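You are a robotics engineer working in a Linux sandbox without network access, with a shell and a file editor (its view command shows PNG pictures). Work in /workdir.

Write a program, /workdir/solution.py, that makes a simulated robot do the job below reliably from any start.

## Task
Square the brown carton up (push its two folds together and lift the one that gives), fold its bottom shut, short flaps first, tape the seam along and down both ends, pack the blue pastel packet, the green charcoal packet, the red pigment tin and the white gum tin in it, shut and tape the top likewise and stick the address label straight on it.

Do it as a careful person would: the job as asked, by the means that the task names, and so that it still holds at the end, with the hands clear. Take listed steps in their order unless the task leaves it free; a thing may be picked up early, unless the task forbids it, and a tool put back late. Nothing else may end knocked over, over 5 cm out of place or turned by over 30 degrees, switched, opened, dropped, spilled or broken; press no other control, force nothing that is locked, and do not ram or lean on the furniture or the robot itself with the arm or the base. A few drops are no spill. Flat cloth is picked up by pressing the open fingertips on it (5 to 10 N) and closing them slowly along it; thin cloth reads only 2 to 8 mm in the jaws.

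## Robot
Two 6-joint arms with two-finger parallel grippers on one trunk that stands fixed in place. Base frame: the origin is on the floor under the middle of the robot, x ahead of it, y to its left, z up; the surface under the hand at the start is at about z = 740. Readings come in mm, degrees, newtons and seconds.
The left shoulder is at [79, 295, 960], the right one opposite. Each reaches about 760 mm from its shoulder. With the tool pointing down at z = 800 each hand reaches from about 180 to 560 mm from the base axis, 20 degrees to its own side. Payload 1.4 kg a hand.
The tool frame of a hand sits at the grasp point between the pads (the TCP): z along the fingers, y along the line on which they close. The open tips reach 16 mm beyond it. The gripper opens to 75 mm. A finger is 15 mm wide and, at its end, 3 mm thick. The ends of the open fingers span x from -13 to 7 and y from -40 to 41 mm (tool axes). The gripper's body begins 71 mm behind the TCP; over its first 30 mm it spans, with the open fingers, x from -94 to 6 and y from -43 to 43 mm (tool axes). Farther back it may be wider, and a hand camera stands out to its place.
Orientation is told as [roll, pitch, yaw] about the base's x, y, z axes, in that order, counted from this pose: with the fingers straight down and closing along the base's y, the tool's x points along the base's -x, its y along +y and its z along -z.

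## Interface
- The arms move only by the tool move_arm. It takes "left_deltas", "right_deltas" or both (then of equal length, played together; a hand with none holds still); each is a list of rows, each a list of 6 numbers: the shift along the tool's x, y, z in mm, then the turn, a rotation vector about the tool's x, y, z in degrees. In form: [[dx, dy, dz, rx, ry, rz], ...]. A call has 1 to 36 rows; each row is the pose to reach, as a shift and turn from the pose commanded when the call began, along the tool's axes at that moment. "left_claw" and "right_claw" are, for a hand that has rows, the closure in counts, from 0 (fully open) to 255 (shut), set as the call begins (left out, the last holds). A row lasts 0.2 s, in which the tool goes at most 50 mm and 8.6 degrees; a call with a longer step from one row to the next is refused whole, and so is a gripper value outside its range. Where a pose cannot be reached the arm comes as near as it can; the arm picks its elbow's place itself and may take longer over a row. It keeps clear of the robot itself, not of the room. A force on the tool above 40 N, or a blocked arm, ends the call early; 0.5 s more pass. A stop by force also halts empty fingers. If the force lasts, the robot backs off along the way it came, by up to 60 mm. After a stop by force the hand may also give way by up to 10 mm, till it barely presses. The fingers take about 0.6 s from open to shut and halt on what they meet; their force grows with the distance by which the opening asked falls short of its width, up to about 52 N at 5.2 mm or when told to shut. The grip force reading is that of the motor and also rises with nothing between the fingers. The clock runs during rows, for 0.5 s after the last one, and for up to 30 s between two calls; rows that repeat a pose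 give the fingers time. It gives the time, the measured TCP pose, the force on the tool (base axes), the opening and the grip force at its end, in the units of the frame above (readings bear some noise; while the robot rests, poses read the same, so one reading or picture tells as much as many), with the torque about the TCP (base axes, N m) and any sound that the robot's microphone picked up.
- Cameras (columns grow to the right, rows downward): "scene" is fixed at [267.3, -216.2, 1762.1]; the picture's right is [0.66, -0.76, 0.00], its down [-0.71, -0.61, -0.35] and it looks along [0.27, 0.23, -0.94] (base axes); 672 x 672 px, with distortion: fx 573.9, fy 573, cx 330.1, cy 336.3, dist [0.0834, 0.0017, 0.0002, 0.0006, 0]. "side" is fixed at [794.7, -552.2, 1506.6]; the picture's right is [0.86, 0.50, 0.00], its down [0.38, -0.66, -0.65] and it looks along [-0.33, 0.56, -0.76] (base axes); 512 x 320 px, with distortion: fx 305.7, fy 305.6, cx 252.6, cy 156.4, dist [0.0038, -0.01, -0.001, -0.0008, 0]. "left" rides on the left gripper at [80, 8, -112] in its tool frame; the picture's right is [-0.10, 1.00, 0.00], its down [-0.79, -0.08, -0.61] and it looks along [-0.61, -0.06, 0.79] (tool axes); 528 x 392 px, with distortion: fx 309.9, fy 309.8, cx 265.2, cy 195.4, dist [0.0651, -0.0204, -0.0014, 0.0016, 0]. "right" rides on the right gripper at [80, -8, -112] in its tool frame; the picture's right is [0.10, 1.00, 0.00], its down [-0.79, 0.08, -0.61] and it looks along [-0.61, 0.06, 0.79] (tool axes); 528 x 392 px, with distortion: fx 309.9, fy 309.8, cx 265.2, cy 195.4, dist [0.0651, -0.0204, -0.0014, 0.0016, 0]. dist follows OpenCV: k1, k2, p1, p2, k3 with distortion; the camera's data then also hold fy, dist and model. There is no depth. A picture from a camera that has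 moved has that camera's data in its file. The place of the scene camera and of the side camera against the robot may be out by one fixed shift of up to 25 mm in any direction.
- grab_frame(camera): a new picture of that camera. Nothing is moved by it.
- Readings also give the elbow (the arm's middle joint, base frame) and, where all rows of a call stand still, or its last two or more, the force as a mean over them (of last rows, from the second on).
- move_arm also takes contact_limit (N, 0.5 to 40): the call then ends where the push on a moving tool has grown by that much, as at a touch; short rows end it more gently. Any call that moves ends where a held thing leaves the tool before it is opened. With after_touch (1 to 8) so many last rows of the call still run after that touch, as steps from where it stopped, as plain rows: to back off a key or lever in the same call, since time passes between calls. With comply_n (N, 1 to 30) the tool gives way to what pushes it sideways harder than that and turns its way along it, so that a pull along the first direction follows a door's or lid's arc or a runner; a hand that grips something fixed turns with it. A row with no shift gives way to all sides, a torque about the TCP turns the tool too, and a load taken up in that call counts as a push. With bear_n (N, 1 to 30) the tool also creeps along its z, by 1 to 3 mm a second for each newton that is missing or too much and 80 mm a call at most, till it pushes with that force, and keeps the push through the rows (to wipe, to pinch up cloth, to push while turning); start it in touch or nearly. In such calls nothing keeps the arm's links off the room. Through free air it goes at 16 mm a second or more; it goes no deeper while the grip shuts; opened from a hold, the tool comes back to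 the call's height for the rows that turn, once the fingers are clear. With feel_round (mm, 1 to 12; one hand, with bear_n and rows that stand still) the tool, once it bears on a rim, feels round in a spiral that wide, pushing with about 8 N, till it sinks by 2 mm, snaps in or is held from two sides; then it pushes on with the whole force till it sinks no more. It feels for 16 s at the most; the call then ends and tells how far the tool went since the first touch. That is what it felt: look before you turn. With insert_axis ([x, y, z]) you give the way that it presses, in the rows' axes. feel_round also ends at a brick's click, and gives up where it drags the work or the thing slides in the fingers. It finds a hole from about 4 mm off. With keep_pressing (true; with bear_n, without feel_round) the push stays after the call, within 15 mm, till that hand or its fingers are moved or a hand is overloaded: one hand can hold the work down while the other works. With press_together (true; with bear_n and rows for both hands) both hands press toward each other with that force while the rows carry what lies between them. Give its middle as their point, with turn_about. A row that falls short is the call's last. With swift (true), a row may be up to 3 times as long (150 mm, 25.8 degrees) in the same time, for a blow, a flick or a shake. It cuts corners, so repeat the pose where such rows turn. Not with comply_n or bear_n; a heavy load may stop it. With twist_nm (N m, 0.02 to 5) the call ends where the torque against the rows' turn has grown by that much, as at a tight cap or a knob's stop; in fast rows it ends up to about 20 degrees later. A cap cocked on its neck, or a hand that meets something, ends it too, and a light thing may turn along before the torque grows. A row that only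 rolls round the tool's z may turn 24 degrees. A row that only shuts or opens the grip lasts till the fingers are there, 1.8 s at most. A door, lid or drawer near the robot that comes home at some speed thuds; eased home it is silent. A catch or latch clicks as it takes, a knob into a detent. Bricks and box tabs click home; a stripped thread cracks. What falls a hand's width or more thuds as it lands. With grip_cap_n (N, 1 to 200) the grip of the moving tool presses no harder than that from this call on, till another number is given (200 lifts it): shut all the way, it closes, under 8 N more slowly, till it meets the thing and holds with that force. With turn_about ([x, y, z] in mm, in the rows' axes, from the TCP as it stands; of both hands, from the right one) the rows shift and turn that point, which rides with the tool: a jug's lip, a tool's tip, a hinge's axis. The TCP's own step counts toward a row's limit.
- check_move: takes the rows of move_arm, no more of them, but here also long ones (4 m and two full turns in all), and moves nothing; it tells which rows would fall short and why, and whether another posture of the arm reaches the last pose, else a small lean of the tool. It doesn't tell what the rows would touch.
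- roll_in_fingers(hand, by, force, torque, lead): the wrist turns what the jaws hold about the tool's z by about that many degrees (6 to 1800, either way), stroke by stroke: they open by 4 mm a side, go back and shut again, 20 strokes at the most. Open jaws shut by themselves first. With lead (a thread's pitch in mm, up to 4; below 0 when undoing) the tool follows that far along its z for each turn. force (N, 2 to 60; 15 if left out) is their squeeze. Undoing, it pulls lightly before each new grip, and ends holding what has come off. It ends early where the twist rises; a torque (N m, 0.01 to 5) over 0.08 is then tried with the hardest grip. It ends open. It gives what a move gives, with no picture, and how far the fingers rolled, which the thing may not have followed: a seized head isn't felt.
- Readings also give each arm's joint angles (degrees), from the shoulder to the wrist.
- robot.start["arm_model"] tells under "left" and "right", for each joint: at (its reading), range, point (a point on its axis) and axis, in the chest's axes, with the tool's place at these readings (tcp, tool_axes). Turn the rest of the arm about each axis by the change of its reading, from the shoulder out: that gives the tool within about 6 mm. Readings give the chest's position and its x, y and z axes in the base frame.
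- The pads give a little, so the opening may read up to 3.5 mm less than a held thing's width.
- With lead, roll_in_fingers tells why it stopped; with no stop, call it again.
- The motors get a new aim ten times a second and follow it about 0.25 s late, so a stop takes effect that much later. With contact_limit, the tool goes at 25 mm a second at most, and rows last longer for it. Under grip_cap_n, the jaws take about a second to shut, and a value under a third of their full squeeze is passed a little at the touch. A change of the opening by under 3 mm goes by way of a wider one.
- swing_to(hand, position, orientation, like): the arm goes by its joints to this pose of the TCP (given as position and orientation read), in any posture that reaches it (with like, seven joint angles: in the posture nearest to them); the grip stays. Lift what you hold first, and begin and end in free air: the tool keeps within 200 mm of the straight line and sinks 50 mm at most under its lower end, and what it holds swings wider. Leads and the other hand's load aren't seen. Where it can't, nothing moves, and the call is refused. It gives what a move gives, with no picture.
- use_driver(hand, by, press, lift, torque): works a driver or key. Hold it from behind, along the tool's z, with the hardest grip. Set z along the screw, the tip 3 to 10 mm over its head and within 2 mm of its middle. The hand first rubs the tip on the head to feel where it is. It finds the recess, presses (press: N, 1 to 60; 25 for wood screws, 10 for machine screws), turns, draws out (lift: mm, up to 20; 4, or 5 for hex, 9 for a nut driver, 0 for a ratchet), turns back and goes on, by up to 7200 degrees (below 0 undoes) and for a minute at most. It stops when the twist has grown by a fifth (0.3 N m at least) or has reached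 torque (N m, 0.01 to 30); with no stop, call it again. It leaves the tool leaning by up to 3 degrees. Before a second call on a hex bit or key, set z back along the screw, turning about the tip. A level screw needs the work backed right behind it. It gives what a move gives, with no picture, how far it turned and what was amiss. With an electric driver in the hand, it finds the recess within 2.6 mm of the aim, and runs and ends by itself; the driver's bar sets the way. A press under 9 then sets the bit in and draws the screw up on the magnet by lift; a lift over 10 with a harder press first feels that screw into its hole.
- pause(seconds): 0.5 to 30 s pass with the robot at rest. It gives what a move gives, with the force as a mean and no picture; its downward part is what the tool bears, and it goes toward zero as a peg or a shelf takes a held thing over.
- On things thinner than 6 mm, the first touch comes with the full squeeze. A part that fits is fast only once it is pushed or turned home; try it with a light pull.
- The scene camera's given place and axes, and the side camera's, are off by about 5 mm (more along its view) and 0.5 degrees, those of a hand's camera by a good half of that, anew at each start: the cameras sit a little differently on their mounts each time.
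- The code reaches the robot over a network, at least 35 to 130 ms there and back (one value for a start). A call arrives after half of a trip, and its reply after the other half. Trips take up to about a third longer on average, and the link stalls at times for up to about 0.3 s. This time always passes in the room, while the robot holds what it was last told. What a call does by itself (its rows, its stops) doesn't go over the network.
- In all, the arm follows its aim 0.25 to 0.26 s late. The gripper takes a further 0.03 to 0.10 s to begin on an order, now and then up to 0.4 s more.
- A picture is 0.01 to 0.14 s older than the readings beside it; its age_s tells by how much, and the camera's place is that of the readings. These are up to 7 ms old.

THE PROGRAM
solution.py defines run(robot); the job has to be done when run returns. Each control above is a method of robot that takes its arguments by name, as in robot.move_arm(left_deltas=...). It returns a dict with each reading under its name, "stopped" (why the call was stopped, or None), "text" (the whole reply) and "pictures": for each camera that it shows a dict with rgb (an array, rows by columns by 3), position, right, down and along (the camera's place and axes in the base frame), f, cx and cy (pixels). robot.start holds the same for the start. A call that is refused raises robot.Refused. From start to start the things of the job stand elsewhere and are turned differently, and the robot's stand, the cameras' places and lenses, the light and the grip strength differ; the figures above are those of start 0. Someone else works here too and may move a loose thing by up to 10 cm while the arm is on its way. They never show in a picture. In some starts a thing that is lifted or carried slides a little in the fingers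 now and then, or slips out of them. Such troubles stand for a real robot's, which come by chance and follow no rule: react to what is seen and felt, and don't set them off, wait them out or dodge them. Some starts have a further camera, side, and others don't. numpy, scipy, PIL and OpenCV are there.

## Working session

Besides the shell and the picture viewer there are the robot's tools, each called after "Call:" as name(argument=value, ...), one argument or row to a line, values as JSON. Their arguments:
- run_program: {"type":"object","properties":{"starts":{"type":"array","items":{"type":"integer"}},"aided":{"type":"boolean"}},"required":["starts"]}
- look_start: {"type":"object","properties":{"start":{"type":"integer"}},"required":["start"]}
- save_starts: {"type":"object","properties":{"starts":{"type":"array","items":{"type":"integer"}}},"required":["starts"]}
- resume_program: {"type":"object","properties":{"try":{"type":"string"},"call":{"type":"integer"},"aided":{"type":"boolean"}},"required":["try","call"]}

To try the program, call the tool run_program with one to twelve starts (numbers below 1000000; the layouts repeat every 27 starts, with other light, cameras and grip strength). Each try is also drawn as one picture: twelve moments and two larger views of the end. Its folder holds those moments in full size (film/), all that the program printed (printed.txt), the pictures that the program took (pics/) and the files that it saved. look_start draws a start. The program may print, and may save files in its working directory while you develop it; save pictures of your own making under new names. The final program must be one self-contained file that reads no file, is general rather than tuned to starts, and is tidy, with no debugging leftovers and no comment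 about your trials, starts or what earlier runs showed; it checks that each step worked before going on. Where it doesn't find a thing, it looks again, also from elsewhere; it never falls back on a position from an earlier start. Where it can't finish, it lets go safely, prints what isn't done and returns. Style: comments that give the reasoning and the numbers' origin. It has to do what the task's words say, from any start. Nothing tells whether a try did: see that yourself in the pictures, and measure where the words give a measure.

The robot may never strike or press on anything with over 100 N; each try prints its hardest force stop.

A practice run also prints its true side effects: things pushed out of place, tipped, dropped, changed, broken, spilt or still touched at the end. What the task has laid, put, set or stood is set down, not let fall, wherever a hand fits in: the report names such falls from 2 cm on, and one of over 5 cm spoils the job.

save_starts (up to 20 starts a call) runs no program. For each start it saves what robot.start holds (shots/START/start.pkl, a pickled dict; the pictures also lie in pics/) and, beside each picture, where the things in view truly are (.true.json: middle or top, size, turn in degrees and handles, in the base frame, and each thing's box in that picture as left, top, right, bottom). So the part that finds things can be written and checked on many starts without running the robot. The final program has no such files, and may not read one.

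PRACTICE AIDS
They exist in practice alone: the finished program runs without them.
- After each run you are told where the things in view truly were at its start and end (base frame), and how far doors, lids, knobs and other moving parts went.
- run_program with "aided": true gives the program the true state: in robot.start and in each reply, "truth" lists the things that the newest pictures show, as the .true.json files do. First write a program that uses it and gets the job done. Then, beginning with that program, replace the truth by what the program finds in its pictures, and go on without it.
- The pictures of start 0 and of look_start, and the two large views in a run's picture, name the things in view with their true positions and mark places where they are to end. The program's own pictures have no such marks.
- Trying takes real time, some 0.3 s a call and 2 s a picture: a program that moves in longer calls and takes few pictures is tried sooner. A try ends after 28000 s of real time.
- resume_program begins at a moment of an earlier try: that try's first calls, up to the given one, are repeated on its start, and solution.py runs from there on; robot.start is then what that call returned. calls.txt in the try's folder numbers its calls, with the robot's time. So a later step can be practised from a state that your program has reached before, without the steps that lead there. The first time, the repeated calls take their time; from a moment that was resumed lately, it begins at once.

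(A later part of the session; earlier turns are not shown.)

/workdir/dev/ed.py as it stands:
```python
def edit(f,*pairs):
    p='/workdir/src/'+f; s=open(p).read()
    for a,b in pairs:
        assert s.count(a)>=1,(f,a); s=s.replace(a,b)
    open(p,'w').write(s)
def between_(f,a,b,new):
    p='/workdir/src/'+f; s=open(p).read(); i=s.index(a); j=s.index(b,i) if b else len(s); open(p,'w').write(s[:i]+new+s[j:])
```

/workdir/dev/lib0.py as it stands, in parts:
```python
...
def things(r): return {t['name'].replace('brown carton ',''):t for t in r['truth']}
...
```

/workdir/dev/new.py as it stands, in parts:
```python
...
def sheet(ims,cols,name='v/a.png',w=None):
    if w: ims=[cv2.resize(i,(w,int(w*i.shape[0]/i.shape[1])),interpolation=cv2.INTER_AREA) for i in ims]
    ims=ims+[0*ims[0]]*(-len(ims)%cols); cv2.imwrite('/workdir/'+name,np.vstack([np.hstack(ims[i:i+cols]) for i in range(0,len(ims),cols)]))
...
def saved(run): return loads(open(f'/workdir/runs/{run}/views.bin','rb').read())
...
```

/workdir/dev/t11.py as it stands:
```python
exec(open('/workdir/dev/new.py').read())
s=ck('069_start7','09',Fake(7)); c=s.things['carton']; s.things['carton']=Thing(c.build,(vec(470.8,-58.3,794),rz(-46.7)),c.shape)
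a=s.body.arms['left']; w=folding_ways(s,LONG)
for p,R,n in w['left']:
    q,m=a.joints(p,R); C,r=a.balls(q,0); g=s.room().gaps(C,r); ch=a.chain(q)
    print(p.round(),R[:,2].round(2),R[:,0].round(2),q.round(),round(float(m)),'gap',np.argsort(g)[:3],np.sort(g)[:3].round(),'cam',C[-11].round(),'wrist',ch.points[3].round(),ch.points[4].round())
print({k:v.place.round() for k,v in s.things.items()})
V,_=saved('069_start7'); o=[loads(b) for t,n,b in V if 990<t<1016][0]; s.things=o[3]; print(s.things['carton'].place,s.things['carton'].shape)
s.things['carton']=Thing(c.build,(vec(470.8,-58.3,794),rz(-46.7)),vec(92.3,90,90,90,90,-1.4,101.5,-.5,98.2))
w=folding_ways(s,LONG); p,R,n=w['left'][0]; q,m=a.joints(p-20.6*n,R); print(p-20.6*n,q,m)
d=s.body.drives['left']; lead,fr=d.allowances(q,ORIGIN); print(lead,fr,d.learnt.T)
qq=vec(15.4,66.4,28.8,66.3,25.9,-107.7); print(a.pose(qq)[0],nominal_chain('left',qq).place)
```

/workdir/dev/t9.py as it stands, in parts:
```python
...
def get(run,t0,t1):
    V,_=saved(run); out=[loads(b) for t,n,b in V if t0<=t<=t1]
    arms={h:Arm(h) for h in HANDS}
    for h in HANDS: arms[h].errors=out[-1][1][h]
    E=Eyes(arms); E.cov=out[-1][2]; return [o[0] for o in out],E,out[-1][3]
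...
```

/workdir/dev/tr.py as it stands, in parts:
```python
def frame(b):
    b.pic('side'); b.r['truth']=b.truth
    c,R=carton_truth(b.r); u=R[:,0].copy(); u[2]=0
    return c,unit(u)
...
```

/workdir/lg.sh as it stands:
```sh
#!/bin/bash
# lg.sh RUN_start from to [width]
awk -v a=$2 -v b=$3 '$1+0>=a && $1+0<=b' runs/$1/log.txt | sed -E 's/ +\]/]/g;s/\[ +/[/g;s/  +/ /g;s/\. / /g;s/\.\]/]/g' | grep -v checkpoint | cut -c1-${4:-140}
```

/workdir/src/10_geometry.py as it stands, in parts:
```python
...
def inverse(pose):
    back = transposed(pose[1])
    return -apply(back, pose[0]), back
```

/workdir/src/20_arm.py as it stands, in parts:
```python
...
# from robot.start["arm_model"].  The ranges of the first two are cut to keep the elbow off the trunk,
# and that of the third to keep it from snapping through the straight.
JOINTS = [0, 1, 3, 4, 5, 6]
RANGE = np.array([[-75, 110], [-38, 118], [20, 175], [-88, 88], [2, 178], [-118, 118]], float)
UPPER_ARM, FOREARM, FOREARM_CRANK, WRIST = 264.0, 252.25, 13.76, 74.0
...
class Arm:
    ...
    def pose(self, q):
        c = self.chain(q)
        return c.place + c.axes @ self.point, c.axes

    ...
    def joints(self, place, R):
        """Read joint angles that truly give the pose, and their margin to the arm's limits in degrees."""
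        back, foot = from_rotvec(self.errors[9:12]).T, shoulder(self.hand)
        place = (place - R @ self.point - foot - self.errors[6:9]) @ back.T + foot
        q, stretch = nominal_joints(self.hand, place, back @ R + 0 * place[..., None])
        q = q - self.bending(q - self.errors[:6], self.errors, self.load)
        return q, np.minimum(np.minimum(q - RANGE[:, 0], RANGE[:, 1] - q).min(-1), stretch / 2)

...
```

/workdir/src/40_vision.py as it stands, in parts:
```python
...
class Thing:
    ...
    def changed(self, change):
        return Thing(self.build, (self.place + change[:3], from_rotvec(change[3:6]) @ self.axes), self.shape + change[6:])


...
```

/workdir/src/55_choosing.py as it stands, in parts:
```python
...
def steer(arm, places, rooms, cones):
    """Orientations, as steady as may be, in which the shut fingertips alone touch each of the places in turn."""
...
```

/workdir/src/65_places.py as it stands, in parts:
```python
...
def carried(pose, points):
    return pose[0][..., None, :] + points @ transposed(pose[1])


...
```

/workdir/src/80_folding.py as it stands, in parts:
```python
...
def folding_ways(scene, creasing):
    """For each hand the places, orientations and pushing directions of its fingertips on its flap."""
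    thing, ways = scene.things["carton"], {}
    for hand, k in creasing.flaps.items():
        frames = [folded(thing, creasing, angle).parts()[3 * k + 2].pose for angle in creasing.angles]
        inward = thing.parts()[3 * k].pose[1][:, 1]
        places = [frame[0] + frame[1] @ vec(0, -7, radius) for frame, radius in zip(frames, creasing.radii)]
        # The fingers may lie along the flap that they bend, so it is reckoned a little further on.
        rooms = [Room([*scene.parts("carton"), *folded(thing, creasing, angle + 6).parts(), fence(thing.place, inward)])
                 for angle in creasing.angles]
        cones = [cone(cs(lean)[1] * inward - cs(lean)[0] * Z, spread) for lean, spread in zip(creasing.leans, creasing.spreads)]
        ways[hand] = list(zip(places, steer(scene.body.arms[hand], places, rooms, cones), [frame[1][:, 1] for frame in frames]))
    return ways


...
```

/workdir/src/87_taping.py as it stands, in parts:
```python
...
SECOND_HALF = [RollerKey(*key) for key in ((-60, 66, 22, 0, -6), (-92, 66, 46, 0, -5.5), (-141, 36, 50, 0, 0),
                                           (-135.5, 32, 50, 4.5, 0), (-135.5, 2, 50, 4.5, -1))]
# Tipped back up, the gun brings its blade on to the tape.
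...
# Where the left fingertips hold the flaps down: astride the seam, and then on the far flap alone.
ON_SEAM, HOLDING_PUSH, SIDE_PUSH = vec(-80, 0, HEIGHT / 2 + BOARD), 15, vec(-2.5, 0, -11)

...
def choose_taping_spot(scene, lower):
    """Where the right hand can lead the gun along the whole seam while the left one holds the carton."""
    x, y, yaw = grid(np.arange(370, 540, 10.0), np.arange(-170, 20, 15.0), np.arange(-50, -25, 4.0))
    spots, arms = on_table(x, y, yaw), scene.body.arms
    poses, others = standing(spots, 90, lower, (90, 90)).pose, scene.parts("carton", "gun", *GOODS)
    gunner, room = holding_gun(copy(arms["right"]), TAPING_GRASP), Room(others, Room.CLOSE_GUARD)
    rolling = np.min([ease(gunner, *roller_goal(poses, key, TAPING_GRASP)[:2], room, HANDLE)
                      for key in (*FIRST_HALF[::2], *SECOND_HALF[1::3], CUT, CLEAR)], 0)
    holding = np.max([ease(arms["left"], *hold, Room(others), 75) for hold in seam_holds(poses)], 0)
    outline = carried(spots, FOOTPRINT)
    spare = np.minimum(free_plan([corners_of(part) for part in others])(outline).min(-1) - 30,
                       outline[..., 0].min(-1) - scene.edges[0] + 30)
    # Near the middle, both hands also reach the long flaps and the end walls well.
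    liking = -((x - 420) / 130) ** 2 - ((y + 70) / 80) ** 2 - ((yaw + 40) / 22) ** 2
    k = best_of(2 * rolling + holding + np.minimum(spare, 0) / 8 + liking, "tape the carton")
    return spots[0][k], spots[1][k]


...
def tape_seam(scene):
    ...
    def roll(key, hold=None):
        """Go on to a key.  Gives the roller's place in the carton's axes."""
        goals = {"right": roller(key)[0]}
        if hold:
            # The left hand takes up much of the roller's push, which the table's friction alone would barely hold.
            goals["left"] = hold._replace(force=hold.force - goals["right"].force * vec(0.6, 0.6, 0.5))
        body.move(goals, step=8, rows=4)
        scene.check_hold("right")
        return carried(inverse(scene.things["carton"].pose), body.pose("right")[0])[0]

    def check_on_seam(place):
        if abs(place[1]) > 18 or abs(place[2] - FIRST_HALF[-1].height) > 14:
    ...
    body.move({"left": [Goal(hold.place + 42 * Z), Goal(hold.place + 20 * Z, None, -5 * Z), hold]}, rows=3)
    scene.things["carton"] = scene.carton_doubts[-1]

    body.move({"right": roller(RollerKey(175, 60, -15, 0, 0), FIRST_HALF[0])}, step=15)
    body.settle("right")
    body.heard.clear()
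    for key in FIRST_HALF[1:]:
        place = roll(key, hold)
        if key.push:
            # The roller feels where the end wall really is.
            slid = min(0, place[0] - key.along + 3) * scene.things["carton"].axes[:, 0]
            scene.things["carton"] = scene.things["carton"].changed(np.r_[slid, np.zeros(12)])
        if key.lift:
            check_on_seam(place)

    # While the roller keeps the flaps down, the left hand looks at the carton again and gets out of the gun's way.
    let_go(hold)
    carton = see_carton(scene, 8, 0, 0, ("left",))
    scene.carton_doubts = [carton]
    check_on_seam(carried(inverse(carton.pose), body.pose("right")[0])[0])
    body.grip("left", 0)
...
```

```bash
cd /workdir && python - <<'E'
exec(open('/workdir/dev/ed.py').read())
edit('87_taping.py',
('''                                           (-135.5, 32, 50, 4.5, 0), (-135.5, 2, 50, 4.5, -1))]''',
 '''                                           (-135.5, 35, 50, 4.5, 0), (-135.5, 30, 50, 4.5, 0), (-135.5, 2, 50, 4.5, -1))]'''),
('vec(-2.5, 0, -11)','vec(-3, 0, -16)'),
('*SECOND_HALF[1::3]','*SECOND_HALF[1::4]'),
('''        return carried(inverse(scene.things["carton"].pose), body.pose("right")[0])[0]

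    def check_on_seam''','''        carton, inward = scene.things["carton"], np.sign(key.push)
        place = carried(inverse(carton.pose), body.pose("right")[0])[0]
        # The roller feels where an end wall really is.
        further = max(0, (place[0] - key.along) * inward - 3) * inward
        scene.things["carton"] = carton.changed(np.r_[further * carton.axes[:, 0], np.zeros(12)])
        return place

    def check_on_seam'''),
('''        if key.push:
            # The roller feels where the end wall really is.
            slid = min(0, place[0] - key.along + 3) * scene.things["carton"].axes[:, 0]
            scene.things["carton"] = scene.things["carton"].changed(np.r_[slid, np.zeros(12)])
''',''))
edit('20_arm.py',('[20, 175]','[30, 175]'),('to keep it from snapping through the straight.','to keep it from the straight, where the joints\' friction reads as a great force.'))
edit('80_folding.py',
('''        ways[hand] = list(zip(places, steer(scene.body.arms[hand], places, rooms, cones), [frame[1][:, 1] for frame in frames]))
''','''        # From each place the hand must also be able to stand off.
        arm, pushing = scene.body.arms[hand], [frame[1][:, 1] for frame in frames]
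        cones = [(axes, liking + np.minimum(arm.joints(place - 25 * way, axes)[1] - 6, 0) / 4)
                 for (axes, liking), place, way in zip(cones, places, pushing)]
        ways[hand] = list(zip(places, steer(arm, places, rooms, cones), pushing))
'''))
E
python dev/t11.py 2>&1 | cut -c1-200; ./lg.sh 069_start7 990 1300 170; grep -n '!' runs/069_start14/log.txt
```

```text
[536.   9. 916.] [-0.12 -0.89 -0.45] [ 0.51  0.33 -0.79] [ 18.  46.  66.  44.  29. -98.] 20 gap [4 0 1] [0. 2. 3.] cam [595. 156. 911.] wrist [ 514.  162. 1102.] [ 536.  155. 1032.]
[523.  -4. 915.] [-0.2  -0.85 -0.49] [ 0.44  0.36 -0.82] [ 20.  52.  53.  58.  31. -99.] 15 gap [9 8 7] [-4. -4. -1.] cam [587. 141. 914.] wrist [ 527.  139. 1112.] [ 541.  135. 1040.]
[510. -16. 909.] [-0.23 -0.81 -0.54] [ 0.47  0.39 -0.79] [ 23.  52.  53.  59.  34. -99.] 16 gap [20 21 15] [-8. -4.  0.] cam [579. 127. 917.] wrist [ 518.  120. 1114.] [ 531.  115. 1041.]
[501. -25. 897.] [-0.26 -0.81 -0.52] [ 0.54  0.33 -0.78] [  24.   52.   56.   58.   33. -106.] 12 gap [26 27 21] [-9. -7.  0.] cam [581. 111. 905.] wrist [ 515.  112. 1100.] [ 525.  108. 1026.]
[494. -32. 883.] [-0.26 -0.81 -0.52] [ 0.54  0.33 -0.78] [  25.   51.   62.   52.   33. -104.] 14 gap [32 38 27] [-13.  -7.  -4.] cam [574. 105. 890.] wrist [ 506.  106. 1085.] [ 518.  101. 1012.]
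[488. -37. 868.] [-0.26 -0.81 -0.52] [ 0.54  0.33 -0.78] [  26.   50.   66.   46.   33. -103.] 15 gap [32 33 38] [-19. -10.  -1.] cam [568.  99. 876.] wrist [ 498.  102. 1070.] [512.  96. 997.]
[485. -40. 852.] [-0.26 -0.81 -0.52] [ 0.54  0.33 -0.78] [  26.   50.   69.   42.   33. -102.] 16 gap [33 32 40] [-17. -15.  -3.] cam [565.  97. 859.] wrist [ 495.  100. 1053.] [509.  93. 981.]
{'carton': array([471., -58., 794.]), 'card': array([ 658., -200.,  740.]), 'label': array([561., 156., 815.]), 'feeder': array([587., 156., 740.]), 'gun': array([ 567., -514.,  769.])}
[470.82 -58.26 794.  ] [ 92.31  90.    90.    90.    90.    -1.44 101.46  -0.54  98.19]
[551.63  22.56 915.5 ] [  16.15   50.77   57.44   51.35   28.79 -102.77] 15.226950111768758
[-0.13 -0.43 -0.27  0.19 -0.14  0.05] [0.29 1.99 0.92 1.08 1.53 1.02] [[-0.12  0.04 -0.18 -0.06  0.27  0.16]
 [-0.13 -0.1  -0.05  0.23  0.09  0.06]]
[583.83  14.62 918.52] [586.76  18.73 932.66]
996.9 STOP stopped in row 1 (left hand): the force on the tool passed its limit at 40 N (the readings are from after the stop); the commanded pose is now the measured one
996.9 ! crease a move was stopped: stopped in row 1 (left hand): the force on the tool passed its limit at 40 N (the readings are from after the stop); the commanded pose
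996.9 > recover
1003.3 > find_carton
1004.2 agree left True [0.2 0.3 -3 1.3 0.1 0] [0.2 -3.7 1 -1.1 0.5 0.1]
1005.0 agree right True [0 0 0.1 -0.1 0 0] [0.2 0.2 0 -0.7 0.6 0.6]
1017.3 fit 2 share 0.73 [471.5 -57.8 794] -46.7 moved [0.7 0.5 0] [92.1 90 90 90 90 -1.6 99.7 0 97.7]
1017.3 fit 2 share 0.73 [470.3 -58.1 794] -46.7 moved [28.3 13.9 0] [92.1 90 90 90 90 -1.6 99.7 0 97.7]
1017.3 fit 2 share 0.47 [473.1 -57.3 794] -46.6 moved [2.2 1 0] [91.9 90 90 90 90 28.3 99.3 85.1 119.9]
1017.3 fit 2 share 0.47 [472.4 -58.1 794] -46.5 moved [30.4 17.9 0] [92 90 90 90 90 19.8 99.7 84.7 123.7]
1017.3 fit 2 share 0.62 [471.2 -58.3 794] -46.8 moved [0.4 -0.1 0] [92.3 90 90 90 90 -1.3 99.3 83.6 97.8]
1017.3 fit 2 share 0.61 [470.2 -58.6 794] -46.9 moved [28.2 17.4 0] [92.3 90 90 90 90 -1.4 99.2 72.4 97.7]
1017.3 fit 2 share 0.60 [472.9 -57.4 794] -46.6 moved [2.1 0.9 0] [92.1 90 90 90 90 87.1 100.2 0.5 98]
1017.3 fit 2 share 0.59 [471.7 -57.6 794] -46.7 moved [29.7 18.4 0] [92.1 90 90 90 90 24.4 99.9 0.8 98.1]
1017.3 fit 2 share 0.73 [471.5 -57.8 794] -46.7 moved [0.7 0.5 0] [92.1 90 90 90 90 -1.6 99.7 0 97.7]
1017.3 fit 2 share 0.73 [470.3 -58.2 794] -46.8 moved [28.3 17.8 0] [92.1 90 90 90 90 -1.6 99.7 0 97.7]
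1033.1 fit 4 share 0.69 [471.6 -57.5 794] -46.8 moved [0.8 0.7 0] [92.2 90 90 90 90 -1.8 100.7 0.1 97.7]
1033.1 fit 4 share 0.69 [470.9 -57.7 794] -46.8 moved [16.9 10.3 0] [92.2 90 90 90 90 -1.8 100.8 0.1 97.7]
1033.1 fit 4 share 0.50 [472.6 -57.8 794] -46.7 moved [1.8 0.5 0] [92.4 90 90 90 90 95 101.4 83.9 127.3]
1033.1 fit 4 share 0.45 [471.2 -56.8 794] -46.7 moved [21.2 11.2 0] [92.4 90 90 90 90 49.5 101.7 52.3 85.5]
1033.1 fit 4 share 0.61 [471.9 -57.3 794] -46.9 moved [1 1 0] [92.3 90 90 90 90 -1.7 100.3 28.1 97.8]
1033.1 fit 4 share 0.57 [470.6 -57.9 794] -46.9 moved [20.6 10.1 0] [92.4 90 90 90 90 -1.7 100.5 83.5 97.6]
1033.1 fit 4 share 0.64 [472.4 -57.9 794] -46.7 moved [1.6 0.4 0] [92.3 90 90 90 90 94.9 101.3 0.3 97.9]
1033.1 fit 4 share 0.59 [471.5 -58.1 794] -46.7 moved [21.5 9.9 0] [92.3 90 90 90 90 88.5 101.3 0.3 97.9]
1033.1 fit 4 share 0.69 [471.6 -57.5 794] -46.8 moved [0.8 0.7 0] [92.2 90 90 90 90 -1.8 100.7 0.1 97.7]
1033.1 fit 4 share 0.69 [470.7 -57.8 794] -46.8 moved [20.7 14.2 0] [92.2 90 90 90 90 -1.8 100.8 0.1 97.7]
1033.1 > crease
1048.9 STOP stopped in row 2 (left hand): the force on the tool passed its limit at 40 N (the readings are from after the stop); the commanded pose is now the measured on
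1070.4 agree left True [0 4.1 -4.7 3.4 -0.1 -0.4] [-0.2 1.2 -1.9 1.3 -0.2 -0.8]
1073.7 agree right True [-0.2 0 0 0.4 -0.5 -0.2] [0 -0.2 0.4 0 -0.6 -0.4]
1076.1 fit 2 share 0.00 [470.9 -57.7 794] -46.8 moved [0 0 0] [92.2 90 90 90 90 55.8 100.8 55.8 97.7]
1076.1 fit 2 share 0.00 [470.9 -57.7 794] -46.8 moved [0 0 0] [92.2 90 90 90 90 8.8 100.8 55.8 97.7]
1076.1 fit 2 share 0.00 [470.9 -57.7 794] -46.8 moved [0 0 0] [92.2 90 90 90 90 55.8 100.8 8.8 97.7]
1076.1 fit 2 share 0.40 [505.6 -27.6 794] -42.8 moved [34.8 30.2 0] [92 90 90 90 90 -1 119.6 1.2 96.8]
1079.7 fit 3 share 0.00 [470.9 -57.7 794] -46.8 moved [0 0 0] [92.2 90 90 90 90 55.8 100.8 55.8 97.7]
1079.7 fit 3 share 0.00 [470.9 -57.7 794] -46.8 moved [0 0 0] [92.2 90 90 90 90 8.8 100.8 55.8 97.7]
1079.7 fit 3 share 0.00 [470.9 -57.7 794] -46.8 moved [0 0 0] [92.2 90 90 90 90 55.8 100.8 8.8 97.7]
1079.7 fit 3 share 0.50 [504.1 -25.6 794] -42.6 moved [33.3 32.2 0] [92.2 90 90 90 90 0.7 118.6 3 98.5]
1079.7 > recover
1089.1 > carry_carton
1115.0 fit 2 share 0.69 [476.7 -57.9 794] -47.7 moved [6.7 7.1 0] [92.3 90 90 90 90 0.7 118.6 3 98.5]
1115.0 fit 2 share 0.00 [504.1 -25.6 794] -42.6 moved [0 0 0] [92.2 90 90 90 90 0.7 118.6 3 98.5]
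1115.0 > crease
1154.2 fit 2 share 0.52 [477 -55.3 794] -46.9 moved [0.3 2.6 0] [92 90 90 90 90 47.3 118.4 51 97]
1154.2 fit 2 share 0.43 [478 -54.2 794] -47.0 moved [1.3 3.7 0] [92.2 90 90 90 90 30.4 112.4 51.3 97]
1154.2 fit 2 share 0.38 [476.7 -55.6 794] -46.8 moved [0.1 2.3 0] [91.9 90 90 90 90 46.8 117.9 7.6 97.4]
1154.2 fit 2 share 0.38 [477.4 -54.7 794] -47.1 moved [0.7 3.2 0] [92.1 90 90 90 90 43.4 117.3 8.8 97.5]
1154.2 fold the long top flaps | c 483,-58,792 hd -47 up 0,100,0 btf=51 fbf=90 ftf=53 lbf=90 ltf=98 lw=88 rtf=101
1154.2 > tape_seam
1154.2 > take_gun
1164.9 fit 1 share 0.76 [566.3 -515.6 769] 46.8 moved [-0.8 -2.1 0] 
1184.9 fit 2 share 0.44 [622 -203.7 1092.7] -148.3 moved [0 0 0] [-15 -1 -1.6 2.6 1.5 -2.4]
1187.8 fit 3 share 0.42 [622 -203.7 1092.7] -148.3 moved [0 0 0] [-15 -1 -1.6 2.6 1.5 -2.4]
1189.7 fit 4 share 0.43 [622 -203.7 1092.7] -148.3 moved [0 0 0] [5.8 0 -1.6 0.4 1.8 -0.3]
1192.8 fit 5 share 0.46 [622 -203.7 1092.7] -148.3 moved [0 0 0] [5.3 0.2 -1.2 0.4 1.8 -0.6]
1192.8 ! tape_seam the gun was not seen in the fingers
1192.8 > recover
1204.7 > put_gun
1212.9 fit 1 share 0.73 [566.1 -513.2 769] 46.8 moved [-0.2 2.4 0] 
1212.9 > tape_seam
1212.9 > take_gun
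1214.2 fit 1 share 0.74 [566 -512.5 769] 46.8 moved [-0.1 0.8 0] 
1238.3 fit 2 share 0.37 [622.5 -206.2 1091.6] -150.9 moved [0 0 0] [2.6 -1.3 -0.9 -0.3 1.1 -2.8]
1240.5 fit 3 share 0.41 [622.5 -206.2 1091.6] -150.9 moved [0 0 0] [4.1 -0.3 -0.9 -0.9 1 -1.7]
1248.7 fit 4 share 0.44 [622.5 -206.2 1091.6] -150.9 moved [0 0 0] [4 -0.4 -1.5 -1 1.3 -1]
1251.9 fit 5 share 0.47 [622.5 -206.2 1091.6] -150.9 moved [0 0 0] [4.1 -0.4 -1.5 -0.3 1.3 -0.9]
1251.9 ! tape_seam the gun was not seen in the fingers
1251.9 > recover
1264.0 > put_gun
1273.3 fit 1 share 0.72 [565.6 -509.5 769] 46.8 moved [-0.5 2.9 0] 
1273.3 > tape_seam
1273.3 > take_gun
1274.5 fit 1 share 0.74 [566 -509.4 769] 46.8 moved [0.4 0.1 0] 
1299.5 fit 2 share 0.55 [621.7 -207 1092.9] -151.1 moved [0 0 0] [6.4 -0.4 0.3 0.1 1.7 -0.6]
```

```bash
cd /workdir && for r in runs/06[79]_*; do echo -n "${r#runs/}: "; awk '$2=="fit" && $0~/moved \[0 0 0\]/ && $0!~/ 90 90/ && $0~/ 1[01][0-9][0-9]\.?[0-9]?\]/ {printf "%s:%s ",$3,$5}' $r/log.txt; echo; done; cat dev/t9.py; cat src/40_vision.py
```

```text
067_start16: 
067_start18: 
067_start19: 
067_start20: 
067_start21: 
067_start22: 
067_start23: 
067_start5: 
069_start1: 
069_start11: 
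069_start14: 
069_start22: 
069_start23: 
069_start5: 
069_start7: 
069_start8: 
exec(open('/workdir/dev/new.py').read())
from itertools import product
def get(run,t0,t1):
    V,_=saved(run); out=[loads(b) for t,n,b in V if t0<=t<=t1]
    arms={h:Arm(h) for h in HANDS}
    for h in HANDS: arms[h].errors=out[-1][1][h]
    E=Eyes(arms); E.cov=out[-1][2]; return [o[0] for o in out],E,out[-1][3]
for run,t0,t1 in(('067_start22',922,941),('067_start22',965,972),('067_start22',1023,1027),('067_start22',1023,1043),('067_start22',1225,1248)):
    V,E,T=get(run,t0,t1); old=T['carton']; print(t0,len(V),old.place,old.shape)
    if t0>1000: old=Thing(old.build,(vec(427,-118,old.place[2]),rz(-38)),old.shape)
    for a,b in product((5,50),repeat=2):
        g=Thing(old.build,old.pose,old.shape); g.shape[[5,7]]=a,b; t=time.time()
        f=E.fit(g,V,np.r_[10,10,0,0,0,4,3,0,0,0,0,10,10,10,10]); print('  ',a,b,'%.2f'%f.share,f.place,f.shape[TOP],'%.1fs'%(time.time()-t))


# ---------------------------------------------------------------- pictures

def finger_hulls(opening):
    """Convex pieces that cover the hand as its camera sees it (tool axes)."""
    # Distance from the tip, least x and thickness of a finger, read off the pictures.
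    cuts = ((0, -6, 2), (26, -32, 7), (64, -75, 25), (90, -94, 27))
    hulls = []
    for s in (-1, 1):
        rings = [[(x, s * (opening / 2 + y), 16 - t) for x in (low, 7) for y in (0, thick)] for t, low, thick in cuts]
        hulls += [vec(*a, *b) for a, b in zip(rings, rings[1:])]
    return hulls + [block(-94, 6, -50, 50, -85, -61).corners]


class View:
    """One picture of a hand camera, with the posture in which it was taken."""

    def __init__(self, picture, arm, q, opening, other_arm):
        self.hand, self.q, self.load = arm.hand, q, arm.load
        self.rgb = np.asarray(picture["rgb"])
        self.focal = vec(picture["f"], picture.get("fy", picture["f"]))
        self.centre = vec(picture["cx"], picture["cy"])
        self.dist = np.asarray(picture.get("dist", np.zeros(5)), float)
        self.size = vec(*self.rgb.shape[1::-1])
        hand_mask = np.zeros(self.rgb.shape[:2], np.uint8)
        for hull in finger_hulls(opening):
            cv2.fillConvexPoly(hand_mask, cv2.convexHull(self.project(MOUNT[arm.hand], hull)[0].astype(np.int32)), 1)
        hidden = cv2.dilate(hand_mask, np.ones((11, 11), np.uint8))
        if len(arm.held):
            outline = cv2.convexHull(self.project(MOUNT[arm.hand], arm.held[:, :3])[0].astype(np.int32))
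            cv2.polylines(cv2.fillConvexPoly(hidden, outline, 1), [outline], True, 1, 24)
        for pixel, depth, radius in zip(*self.project(arm.camera(q), other_arm[0]), other_arm[1]):
            if depth > radius + 5 and np.abs(pixel - self.centre).max() < 480:
                cv2.circle(hidden, tuple(pixel.astype(int).tolist()), int(self.focal[0] * (radius + 5) / depth), 1, -1)
        self.free = hidden == 0
        # The fingers are neutral grey, which gives the camera's colour cast.
        own = self.rgb[cv2.erode(hand_mask, np.ones((25, 25), np.uint8)) > 0].mean(0)
        self.image = cv2.GaussianBlur((self.rgb * own.mean() / own).astype(np.float32), (0, 0), 0.8)
        self.image = np.dstack([self.image, table_brightness(self.image, self.free)])

    def project(self, camera, points):
        """Pixels and depths of points."""
        p = (points - camera[0]) @ camera[1]
        depth = p[..., 2]
        x, y = (np.clip(p[..., k] / np.maximum(depth, 1), -1.6, 1.6) for k in (0, 1))
        k1, k2, p1, p2, k3 = self.dist
        r2 = np.minimum(x * x + y * y, 1.5)
        gain = 1 + r2 * (k1 + r2 * (k2 + r2 * k3))
        bent = (x * gain + 2 * p1 * x * y + p2 * (r2 + 2 * x * x), y * gain + 2 * p2 * x * y + p1 * (r2 + 2 * y * y))
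        return np.stack(bent, -1) * self.focal + self.centre, depth

    def shows(self, pixels, depth):
        inside = (depth > 30) & (pixels > 3).all(-1) & (pixels < self.size - 4).all(-1)
        i = np.clip(pixels, 0, self.size - 1).astype(int)
        return inside & self.free[i[..., 1], i[..., 0]]

    def sample(self, image, pixels):
        p = pixels.astype(np.float32)
        return cv2.remap(image, p[..., 0], p[..., 1], cv2.INTER_LINEAR, borderMode=cv2.BORDER_REPLICATE)


def ramp(value, zero, one):
    return np.clip((value - zero) / (one - zero), 0, 1)


# Brightness, red against blue, and green against both.  Of the logarithms, shade changes only the first.
OPPONENT = vec([1 / 3, 1 / 3, 1 / 3], [1, 0, -1], [-0.5, 1, -0.5]).T


def tones(rgb):
    return np.moveaxis(np.log(rgb + 10) @ OPPONENT, -1, 0)


def table_brightness(image, free):
    """How bright the grey table is, or would be, at each pixel; sunlight falls on parts of it."""
    light, warm, green = tones(image[::4, ::4])
    greyness = free[::4, ::4] / (0.005 + (warm + 0.04) ** 2 + green ** 2) + 1e-3
    level = np.median(light[greyness >= np.percentile(greyness, 92)])
    for _ in range(4):
        weight = greyness / (1 + ((light - level) / 0.2) ** 2) ** 2
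        level = cv2.GaussianBlur(weight * light, (0, 0), 11) / cv2.GaussianBlur(weight, (0, 0), 11)
    return cv2.resize(level, image.shape[1::-1]).astype(np.float32)


def likeness(colour, pixels):
    """How well pixels (red, green, blue, the table's brightness) suit a colour, from 0 to 1."""
    light, warm, green = tones(pixels[..., :3])
    light = light - pixels[..., 3]
    neutral = ramp(np.abs(warm - 0.05), 0.4, 0.3) * ramp(np.abs(green), 0.16, 0.1)
    return {"brown": ramp(warm, 0.15, 0.35) * ramp(green, -0.25, -0.12),
            "orange": ramp(warm, 0.55, 0.75),
            "red": ramp(warm, 0.3, 0.55) * ramp(green, -0.08, -0.2),
            "green": ramp(green, 0.05, 0.14) * ramp(warm, 0.25, 0.1),
            "blue": ramp(warm, -0.15, -0.35),
            "grey": ramp(np.abs(warm + 0.02), 0.2, 0.1) * ramp(np.abs(light), 0.5, 0.2),
            "pale": ramp(light, -0.7, -0.35) * neutral,
            "black": ramp(light, -0.3, -0.6) * neutral,
            "white": ramp(light, 0.03, 0.3) * neutral}[colour]


# ---------------------------------------------------------------- fitting a model to the edges in pictures

def edge_points(view, camera, parts, spacing):
    """Points on those edges of the parts that the view should show: part, own place, outward step."""
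    found = []
    for k, (shape, pose, _) in enumerate(parts):
        eye = (camera[0] - pose[0]) @ pose[1]
        facing = shape.normals @ eye > shape.offsets
        a, b = shape.corners[shape.edges[:, 0]], shape.corners[shape.edges[:, 1]]
        outline = facing[shape.edges[:, 2]] != facing[shape.edges[:, 3]]
        count = norm(np.cross(unit(a - eye), unit(b - eye))) * view.focal[0] / spacing
        for i in np.flatnonzero(outline & (count > 0.3) & (norm(b - a) > 4)):
            n = int(min(count[i], 40)) + 1
            own = a[i] + np.outer((np.arange(n) + 0.5) / n, b[i] - a[i])
            out = unit(np.cross(b[i] - a[i], a[i] - eye))
            out *= np.sign(out @ (a[i] - shape.middle))
            found.append(np.c_[np.full(n, k), own, np.tile(out, (n, 1)), np.tile(unit(b[i] - a[i]), (n, 1))])
    found = np.vstack(found or [np.zeros((0, 10))])
    index, own, out, along = found[:, 0].astype(int), found[:, 1:4], found[:, 4:7], found[:, 7:]
    keep = view.shows(*view.project(camera, placed(parts, index, own)))
    # Left out too: edges that are hidden, and those where a part of the same colour carries on flush.
    beside = placed(parts, index, own + 1.5 * out)
    colours = np.array([part.colour for part in parts])[index, None]
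    for shape, pose, colour in parts:
        behind = beside + np.where(colours == colour, 3, -3) * unit(beside - camera[0])
        keep &= ~shape.hides((camera[0] - pose[0]) @ pose[1], (behind - pose[0]) @ pose[1])
    return index[keep], own[keep], out[keep], along[keep]


def placed(parts, index, own):
    places, axes = (np.array([part.pose[k] for part in parts]) for k in (0, 1))
    return places[index] + apply(axes[index], own)


def edge_candidates(view, pixels, normals, colours, reach):
    """Offsets along the normals and strengths (0 to 1) of the five best edges near each pixel."""
    steps = np.arange(-reach - 4, reach + 5.0)
    line = pixels[:, None] + steps[:, None] * normals[:, None]
    tangents = normals[:, None, ::-1] * vec(1, -1)
    samples = np.mean([view.sample(view.image, line + t * tangents) for t in (-3, -1, 1, 3)], 0)
    rgb = samples[..., :3]
    slope = norm((rgb[:, 4:-2] - rgb[:, 2:-4]) @ OPPONENT * vec(1, 1.5, 2))
    here, before, after = slope[:, 1:-1], slope[:, :-2], slope[:, 2:]
    # A step of a tenth of the brightness counts as half an edge; of white things, which glare, half as much.
    faint = np.where(colours == "white", 0.05, 0.1)[:, None] * (rgb[:, 4:-4].mean(-1) + 15)
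    strength = (here >= before) * (here > after) * here ** 2 / (here ** 2 + faint ** 2)
    strength *= view.shows(line[:, 4:-4], np.inf)
    for colour in set(colours):
        strength[colours == colour] *= 0.25 + 0.75 * likeness(colour, samples[colours == colour, 1:-7])
    offsets = steps[4:-4] + 0.5 * (before - after) / np.minimum(before - 2 * here + after, -1e-6)
    best = np.argsort(-strength * np.exp(-(steps[4:-4] / reach) ** 2 / 2), 1)[:, :5]
    return np.take_along_axis(offsets, best, 1).clip(-reach, reach), np.take_along_axis(strength, best, 1)


def best_match(J, offsets, strengths, mean, cov, tries):
    """The change of the unknowns that lays most points on edges.

    Robust least squares with a shrinking tolerance, begun from many draws of the prior.
    """
    information = np.linalg.inv(cov)
    draws = np.random.default_rng(0).standard_normal((tries, len(mean))) @ np.linalg.cholesky(cov).T
    change = np.vstack([0 * mean, mean + draws[1:]])
    spread = np.sqrt(np.median(((J @ cov) * J).sum(1))) if tries > 1 else 3
    products = (J[:, :, None] * J[:, None, :]).reshape(len(J), -1)
    for tolerance in np.geomspace(max(spread / 2, 2), 1.0, 9):
        miss = offsets - (change @ J.T)[..., None]
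        votes = strengths / (1 + (miss / (2 * tolerance)) ** 2) ** 2
        pick = votes.argmax(-1)[..., None]
        vote, miss = np.take_along_axis(votes, pick, -1)[..., 0], np.take_along_axis(miss, pick, -1)[..., 0]
        weight = vote / tolerance ** 2
        H = (weight @ products).reshape(len(change), len(mean), -1)
        g = (weight * miss) @ J + apply(H, change)
        change = np.linalg.solve(H + information, (g + information @ mean)[..., None])[..., 0]
    k = np.argmax(vote.sum(1) - 0.5 * (((change - mean) @ information) * (change - mean)).sum(1))
    return change[k], H[k], g[k], vote[k]


Match = namedtuple("Match", "camera x H g share points")


def match_view(view, model, camera, x, cov):
    """Fit camera pose and model to one picture, given their joint covariance.

    H and g hold what the picture says: a change d from the fitted values costs d H d - 2 g d.
    """
    prior_camera, prior_x, match = camera, x, None
    for tries in (60, 12, 1):
        parts = model(x)
        index, own, out, along = edge_points(view, camera, parts, 7)
        if len(index) < 10:
            return None
        points = placed(parts, index, own)
        pixels = view.project(camera, points)[0]
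        tangents = unit(view.project(camera, placed(parts, index, own + 0.1 * along))[0] - pixels)
        normals = tangents[:, ::-1] * vec(1, -1)
        normals *= np.sign(((view.project(camera, placed(parts, index, own + out))[0] - pixels) * normals).sum(1))[:, None]
        moved = [view.project(stepped(camera, step), points)[0] for step in 0.01 * np.eye(6)]
        moved += [view.project(camera, placed(model(x + step), index, own))[0] for step in 0.01 * np.eye(len(x))]
        J = ((np.array(moved) - pixels) * normals).sum(-1).T / 0.01
        spread = np.sqrt(np.percentile(((J @ cov) * J).sum(1), 80))
        reach = int({60: np.clip(2.5 * spread, 8, 90), 12: np.clip(spread / 2, 6, 16), 1: 5}[tries])
        colours = np.array([part.colour for part in parts])[index]
        mean = np.r_[pose_step(camera, prior_camera), prior_x - x]
        offsets, strengths = edge_candidates(view, pixels, normals, colours, reach)
        change, H, g, vote = best_match(J, offsets, strengths, mean, cov, tries if tries == 60 else 1)
        camera, x = stepped(camera, change[:6]), x + change[6:]
        match = Match(camera, x, H, g - H @ change, vote.mean(), (pixels + (J @ change)[:, None] * normals, vote))
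    return match


class Thing:
    """A model at a pose; build(pose, shape) gives its parts, shape being its angles or other variable measures."""

    def __init__(self, build, pose, shape=()):
        self.build, self.pose, self.shape = build, pose, np.array(shape, float)
        self.share = 0.0        # how much of its outline was found on edges when it was fitted
        self.faint = False      # whether it has been missed in a picture although it was there
        self.spread = None      # how uncertain the fit left shift, turn and shape

    @property
    def place(self):
        return self.pose[0]

    @property
    def axes(self):
        return self.pose[1]

    def parts(self):
        return self.build(self.pose, self.shape)

    def changed(self, change):
        return Thing(self.build, (self.place + change[:3], from_rotvec(change[3:6]) @ self.axes), self.shape + change[6:])


# What the arm's error model leaves unexplained at the camera.
JITTER = vec(1, 1, 1, 0.2, 0.2, 0.2)


class Eyes:
    """Fits things to pictures, and with them the errors of both arms."""

    def __init__(self, arms):
        self.arms = arms
        self.cov = np.diag(np.tile(ERROR_SPREAD, 2) ** 2)

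    def camera(self, view):
        return self.arms[view.hand].camera(view.q, load=view.load)

    def fit(self, thing, views, spread, learn=False, least=0.4):
        """The thing as the views show it.  spread: how far its shift, turn and shape may be off (0: known)."""
        spread = np.asarray(spread, float)
        free = np.eye(len(spread))[spread > 0]
        n, m = len(ERRORS), len(free)
        prior = np.r_[self.arms["left"].errors, self.arms["right"].errors, np.zeros(m)]
        information = block_diag(np.linalg.inv(self.cov), np.diag(spread[spread > 0] ** -2))
        jitter = np.diag(np.r_[JITTER, np.zeros(m)] ** 2)

        def model(x):
            return [part for part in thing.changed(x @ free).parts() if part.colour]

        def expected(view, z):
            own = n * HANDS.index(view.hand)
            trials = z[own:own + n] + 0.01 * np.eye(n + 1, n, -1)
            places, axes = self.arms[view.hand].camera(view.q, trials, view.load)
            T = np.zeros((6 + m, len(z)))
            T[:6, own:own + n] = pose_step((places[0], axes[0]), (places[1:], axes[1:])).T / 0.01
            T[6:, 2 * n:] = np.eye(m)
            return (places[0], axes[0]), T

        def solve(matches, z):
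            H, g = information.copy(), information @ (prior - z)
            for k, match in matches.items():
                camera, T = expected(views[k], z)
                miss = np.r_[pose_step(match.camera, camera), z[2 * n:] - match.x]
                soften = np.linalg.inv(np.eye(6 + m) + match.H @ jitter)
                H += T.T @ soften @ match.H @ T
                g += T.T @ soften @ (match.g - match.H @ miss)
            cov = np.linalg.inv(H)
            return z + cov @ g, cov

        # Each view is matched with the help of those before it, then again with the help of all the others.
        # Any of the first few may lead, in case the leading one locks on to something else.
        best = None
        for lead in range(min(3, len(views))):
            matches, z, tried = {}, prior, {}
            for k in [*np.roll(range(len(views)), -lead)] * min(2, len(views)):
                matches.pop(k, None)
                z, cov = solve(matches, z)
                camera, T = expected(views[k], z)
                match = tried[k] = match_view(views[k], model, camera, z[2 * n:], T @ cov @ T.T + jitter)
                if match and match.share > least:
                    matches[k] = match
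                    z = solve(matches, z)[0]
            votes = [match.points[1] for match in tried.values() if match]
            share = np.concatenate(votes).mean() if matches else 0.0
            if best is None or share > best[0]:
                best = share, solve(matches, z), tried
            if len(matches) == len(votes) and share > least + 0.2:
                break
        share, (z, cov), tried = best
        found = thing.changed(z[2 * n:] @ free)
        found.share, found.spread, found.matches = share, np.sqrt(np.diag(cov)[2 * n:]) @ free, tried
        if learn and share > least + 0.15:
            self.arms["left"].errors, self.arms["right"].errors, self.cov = z[:n], z[n:2 * n], cov[:2 * n, :2 * n]
        return found
```

```bash
cd /workdir && for r in runs/06[79]_*; do echo -n "${r#runs/}: "; grep -E 'fit .* 1[01][0-9][0-9](\.[0-9])?\] .*moved \[0 0 0\]' $r/log.txt | awk '{printf "%s:%s ",$3,$5}'; echo; done; cat > dev/t12.py <<'E'
exec(open('/workdir/dev/t9.py').read().split('for run,t0')[0])
V,E,T=get('069_start7',1225,1252); print(len(V))
import re
S,_=saved('069_start7')
pads=(vec(622.5,-206.2,1091.6),None)
m=[l for l in open('/workdir/runs/069_start7/moves.txt') if 1215<float(l.split()[0])<1252]; print(''.join(m))
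sheet([np.ascontiguousarray(v.rgb[...,::-1]) for v in V],3,w=440)
E
python dev/t12.py | cut -c1-150
```

```text
067_start16: 
067_start18: 
067_start19: 
067_start20: 
067_start21: 
067_start22: 
067_start23: 
067_start5: 
069_start1: 
069_start11: 
069_start14: 
069_start22: 
069_start23: 
069_start5: 
069_start7: 
069_start8: 
5
1215.4 take_gun<fetch_gun R 408,-626,797 e -4,2,2 F 2,0,-6 ft 0,0,2 o 62 lag 17;
1216.4 settle<take_gun R 413,-629,797 e 2,-1,1 F 1,1,-3 ft 1,0,2 o 62 lag 17;
1217.4 settle<take_gun R 410,-627,793 e -2,1,-2 F 0,1,-4 ft 0,0,0 o 62 lag 17;
1218.4 settle<take_gun R 412,-629,794 e 1,-1,-2 F 0,1,-2 ft -6,6,0 o 62 lag 8;
1220.0 take_gun<fetch_gun R 410,-627,748 e -1,1,-2 F 1,0,-5 ft -1,-1,1 o 62 lag 17;
1222.0 grip<take_gun R 412,-629,747 e 0,-1,-3 F 1,1,-5 ft 1,-3,5 o 22 lag 17;
1223.6 take_gun<fetch_gun R 565,-513,776 e -1,-1,-7 F 0,1,0 ft 0,0,-7 o 22 lag 44;
1225.2 fetch_gun<tape_seam R 567,-516,834 e 1,-4,-5 F 0,1,0 ft 0,0,-6 o 22 lag 41;
1230.9 travel<tape_seam R 594,-178,901 e 1,1,2 F 1,1,0 ft 7,-1,-3 o 22 lag 57;
1235.9 travel<look L 491,-120,1146 e 5,-4,-6 F -1,0,2 ft -5,2,-4 o 15 lag 9;
1238.3 travel<look L 454,-88,1081 e 3,1,5 F 3,-5,0 ft 4,-2,2 o 15 lag 12;
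1240.5 travel<look L 499,-31,1096 e 3,3,-2 F -2,2,0 ft -6,2,-1 o 15 lag 3;
1248.7 travel<look L 513,-44,1144 e 0,2,1 F -3,1,2 ft 1,-2,-2 o 15 lag 27;
1251.9 travel<look L 604,-45,1131 e -2,3,11 F 1,-1,0 ft 4,-3,3 o 15 lag 11;
```

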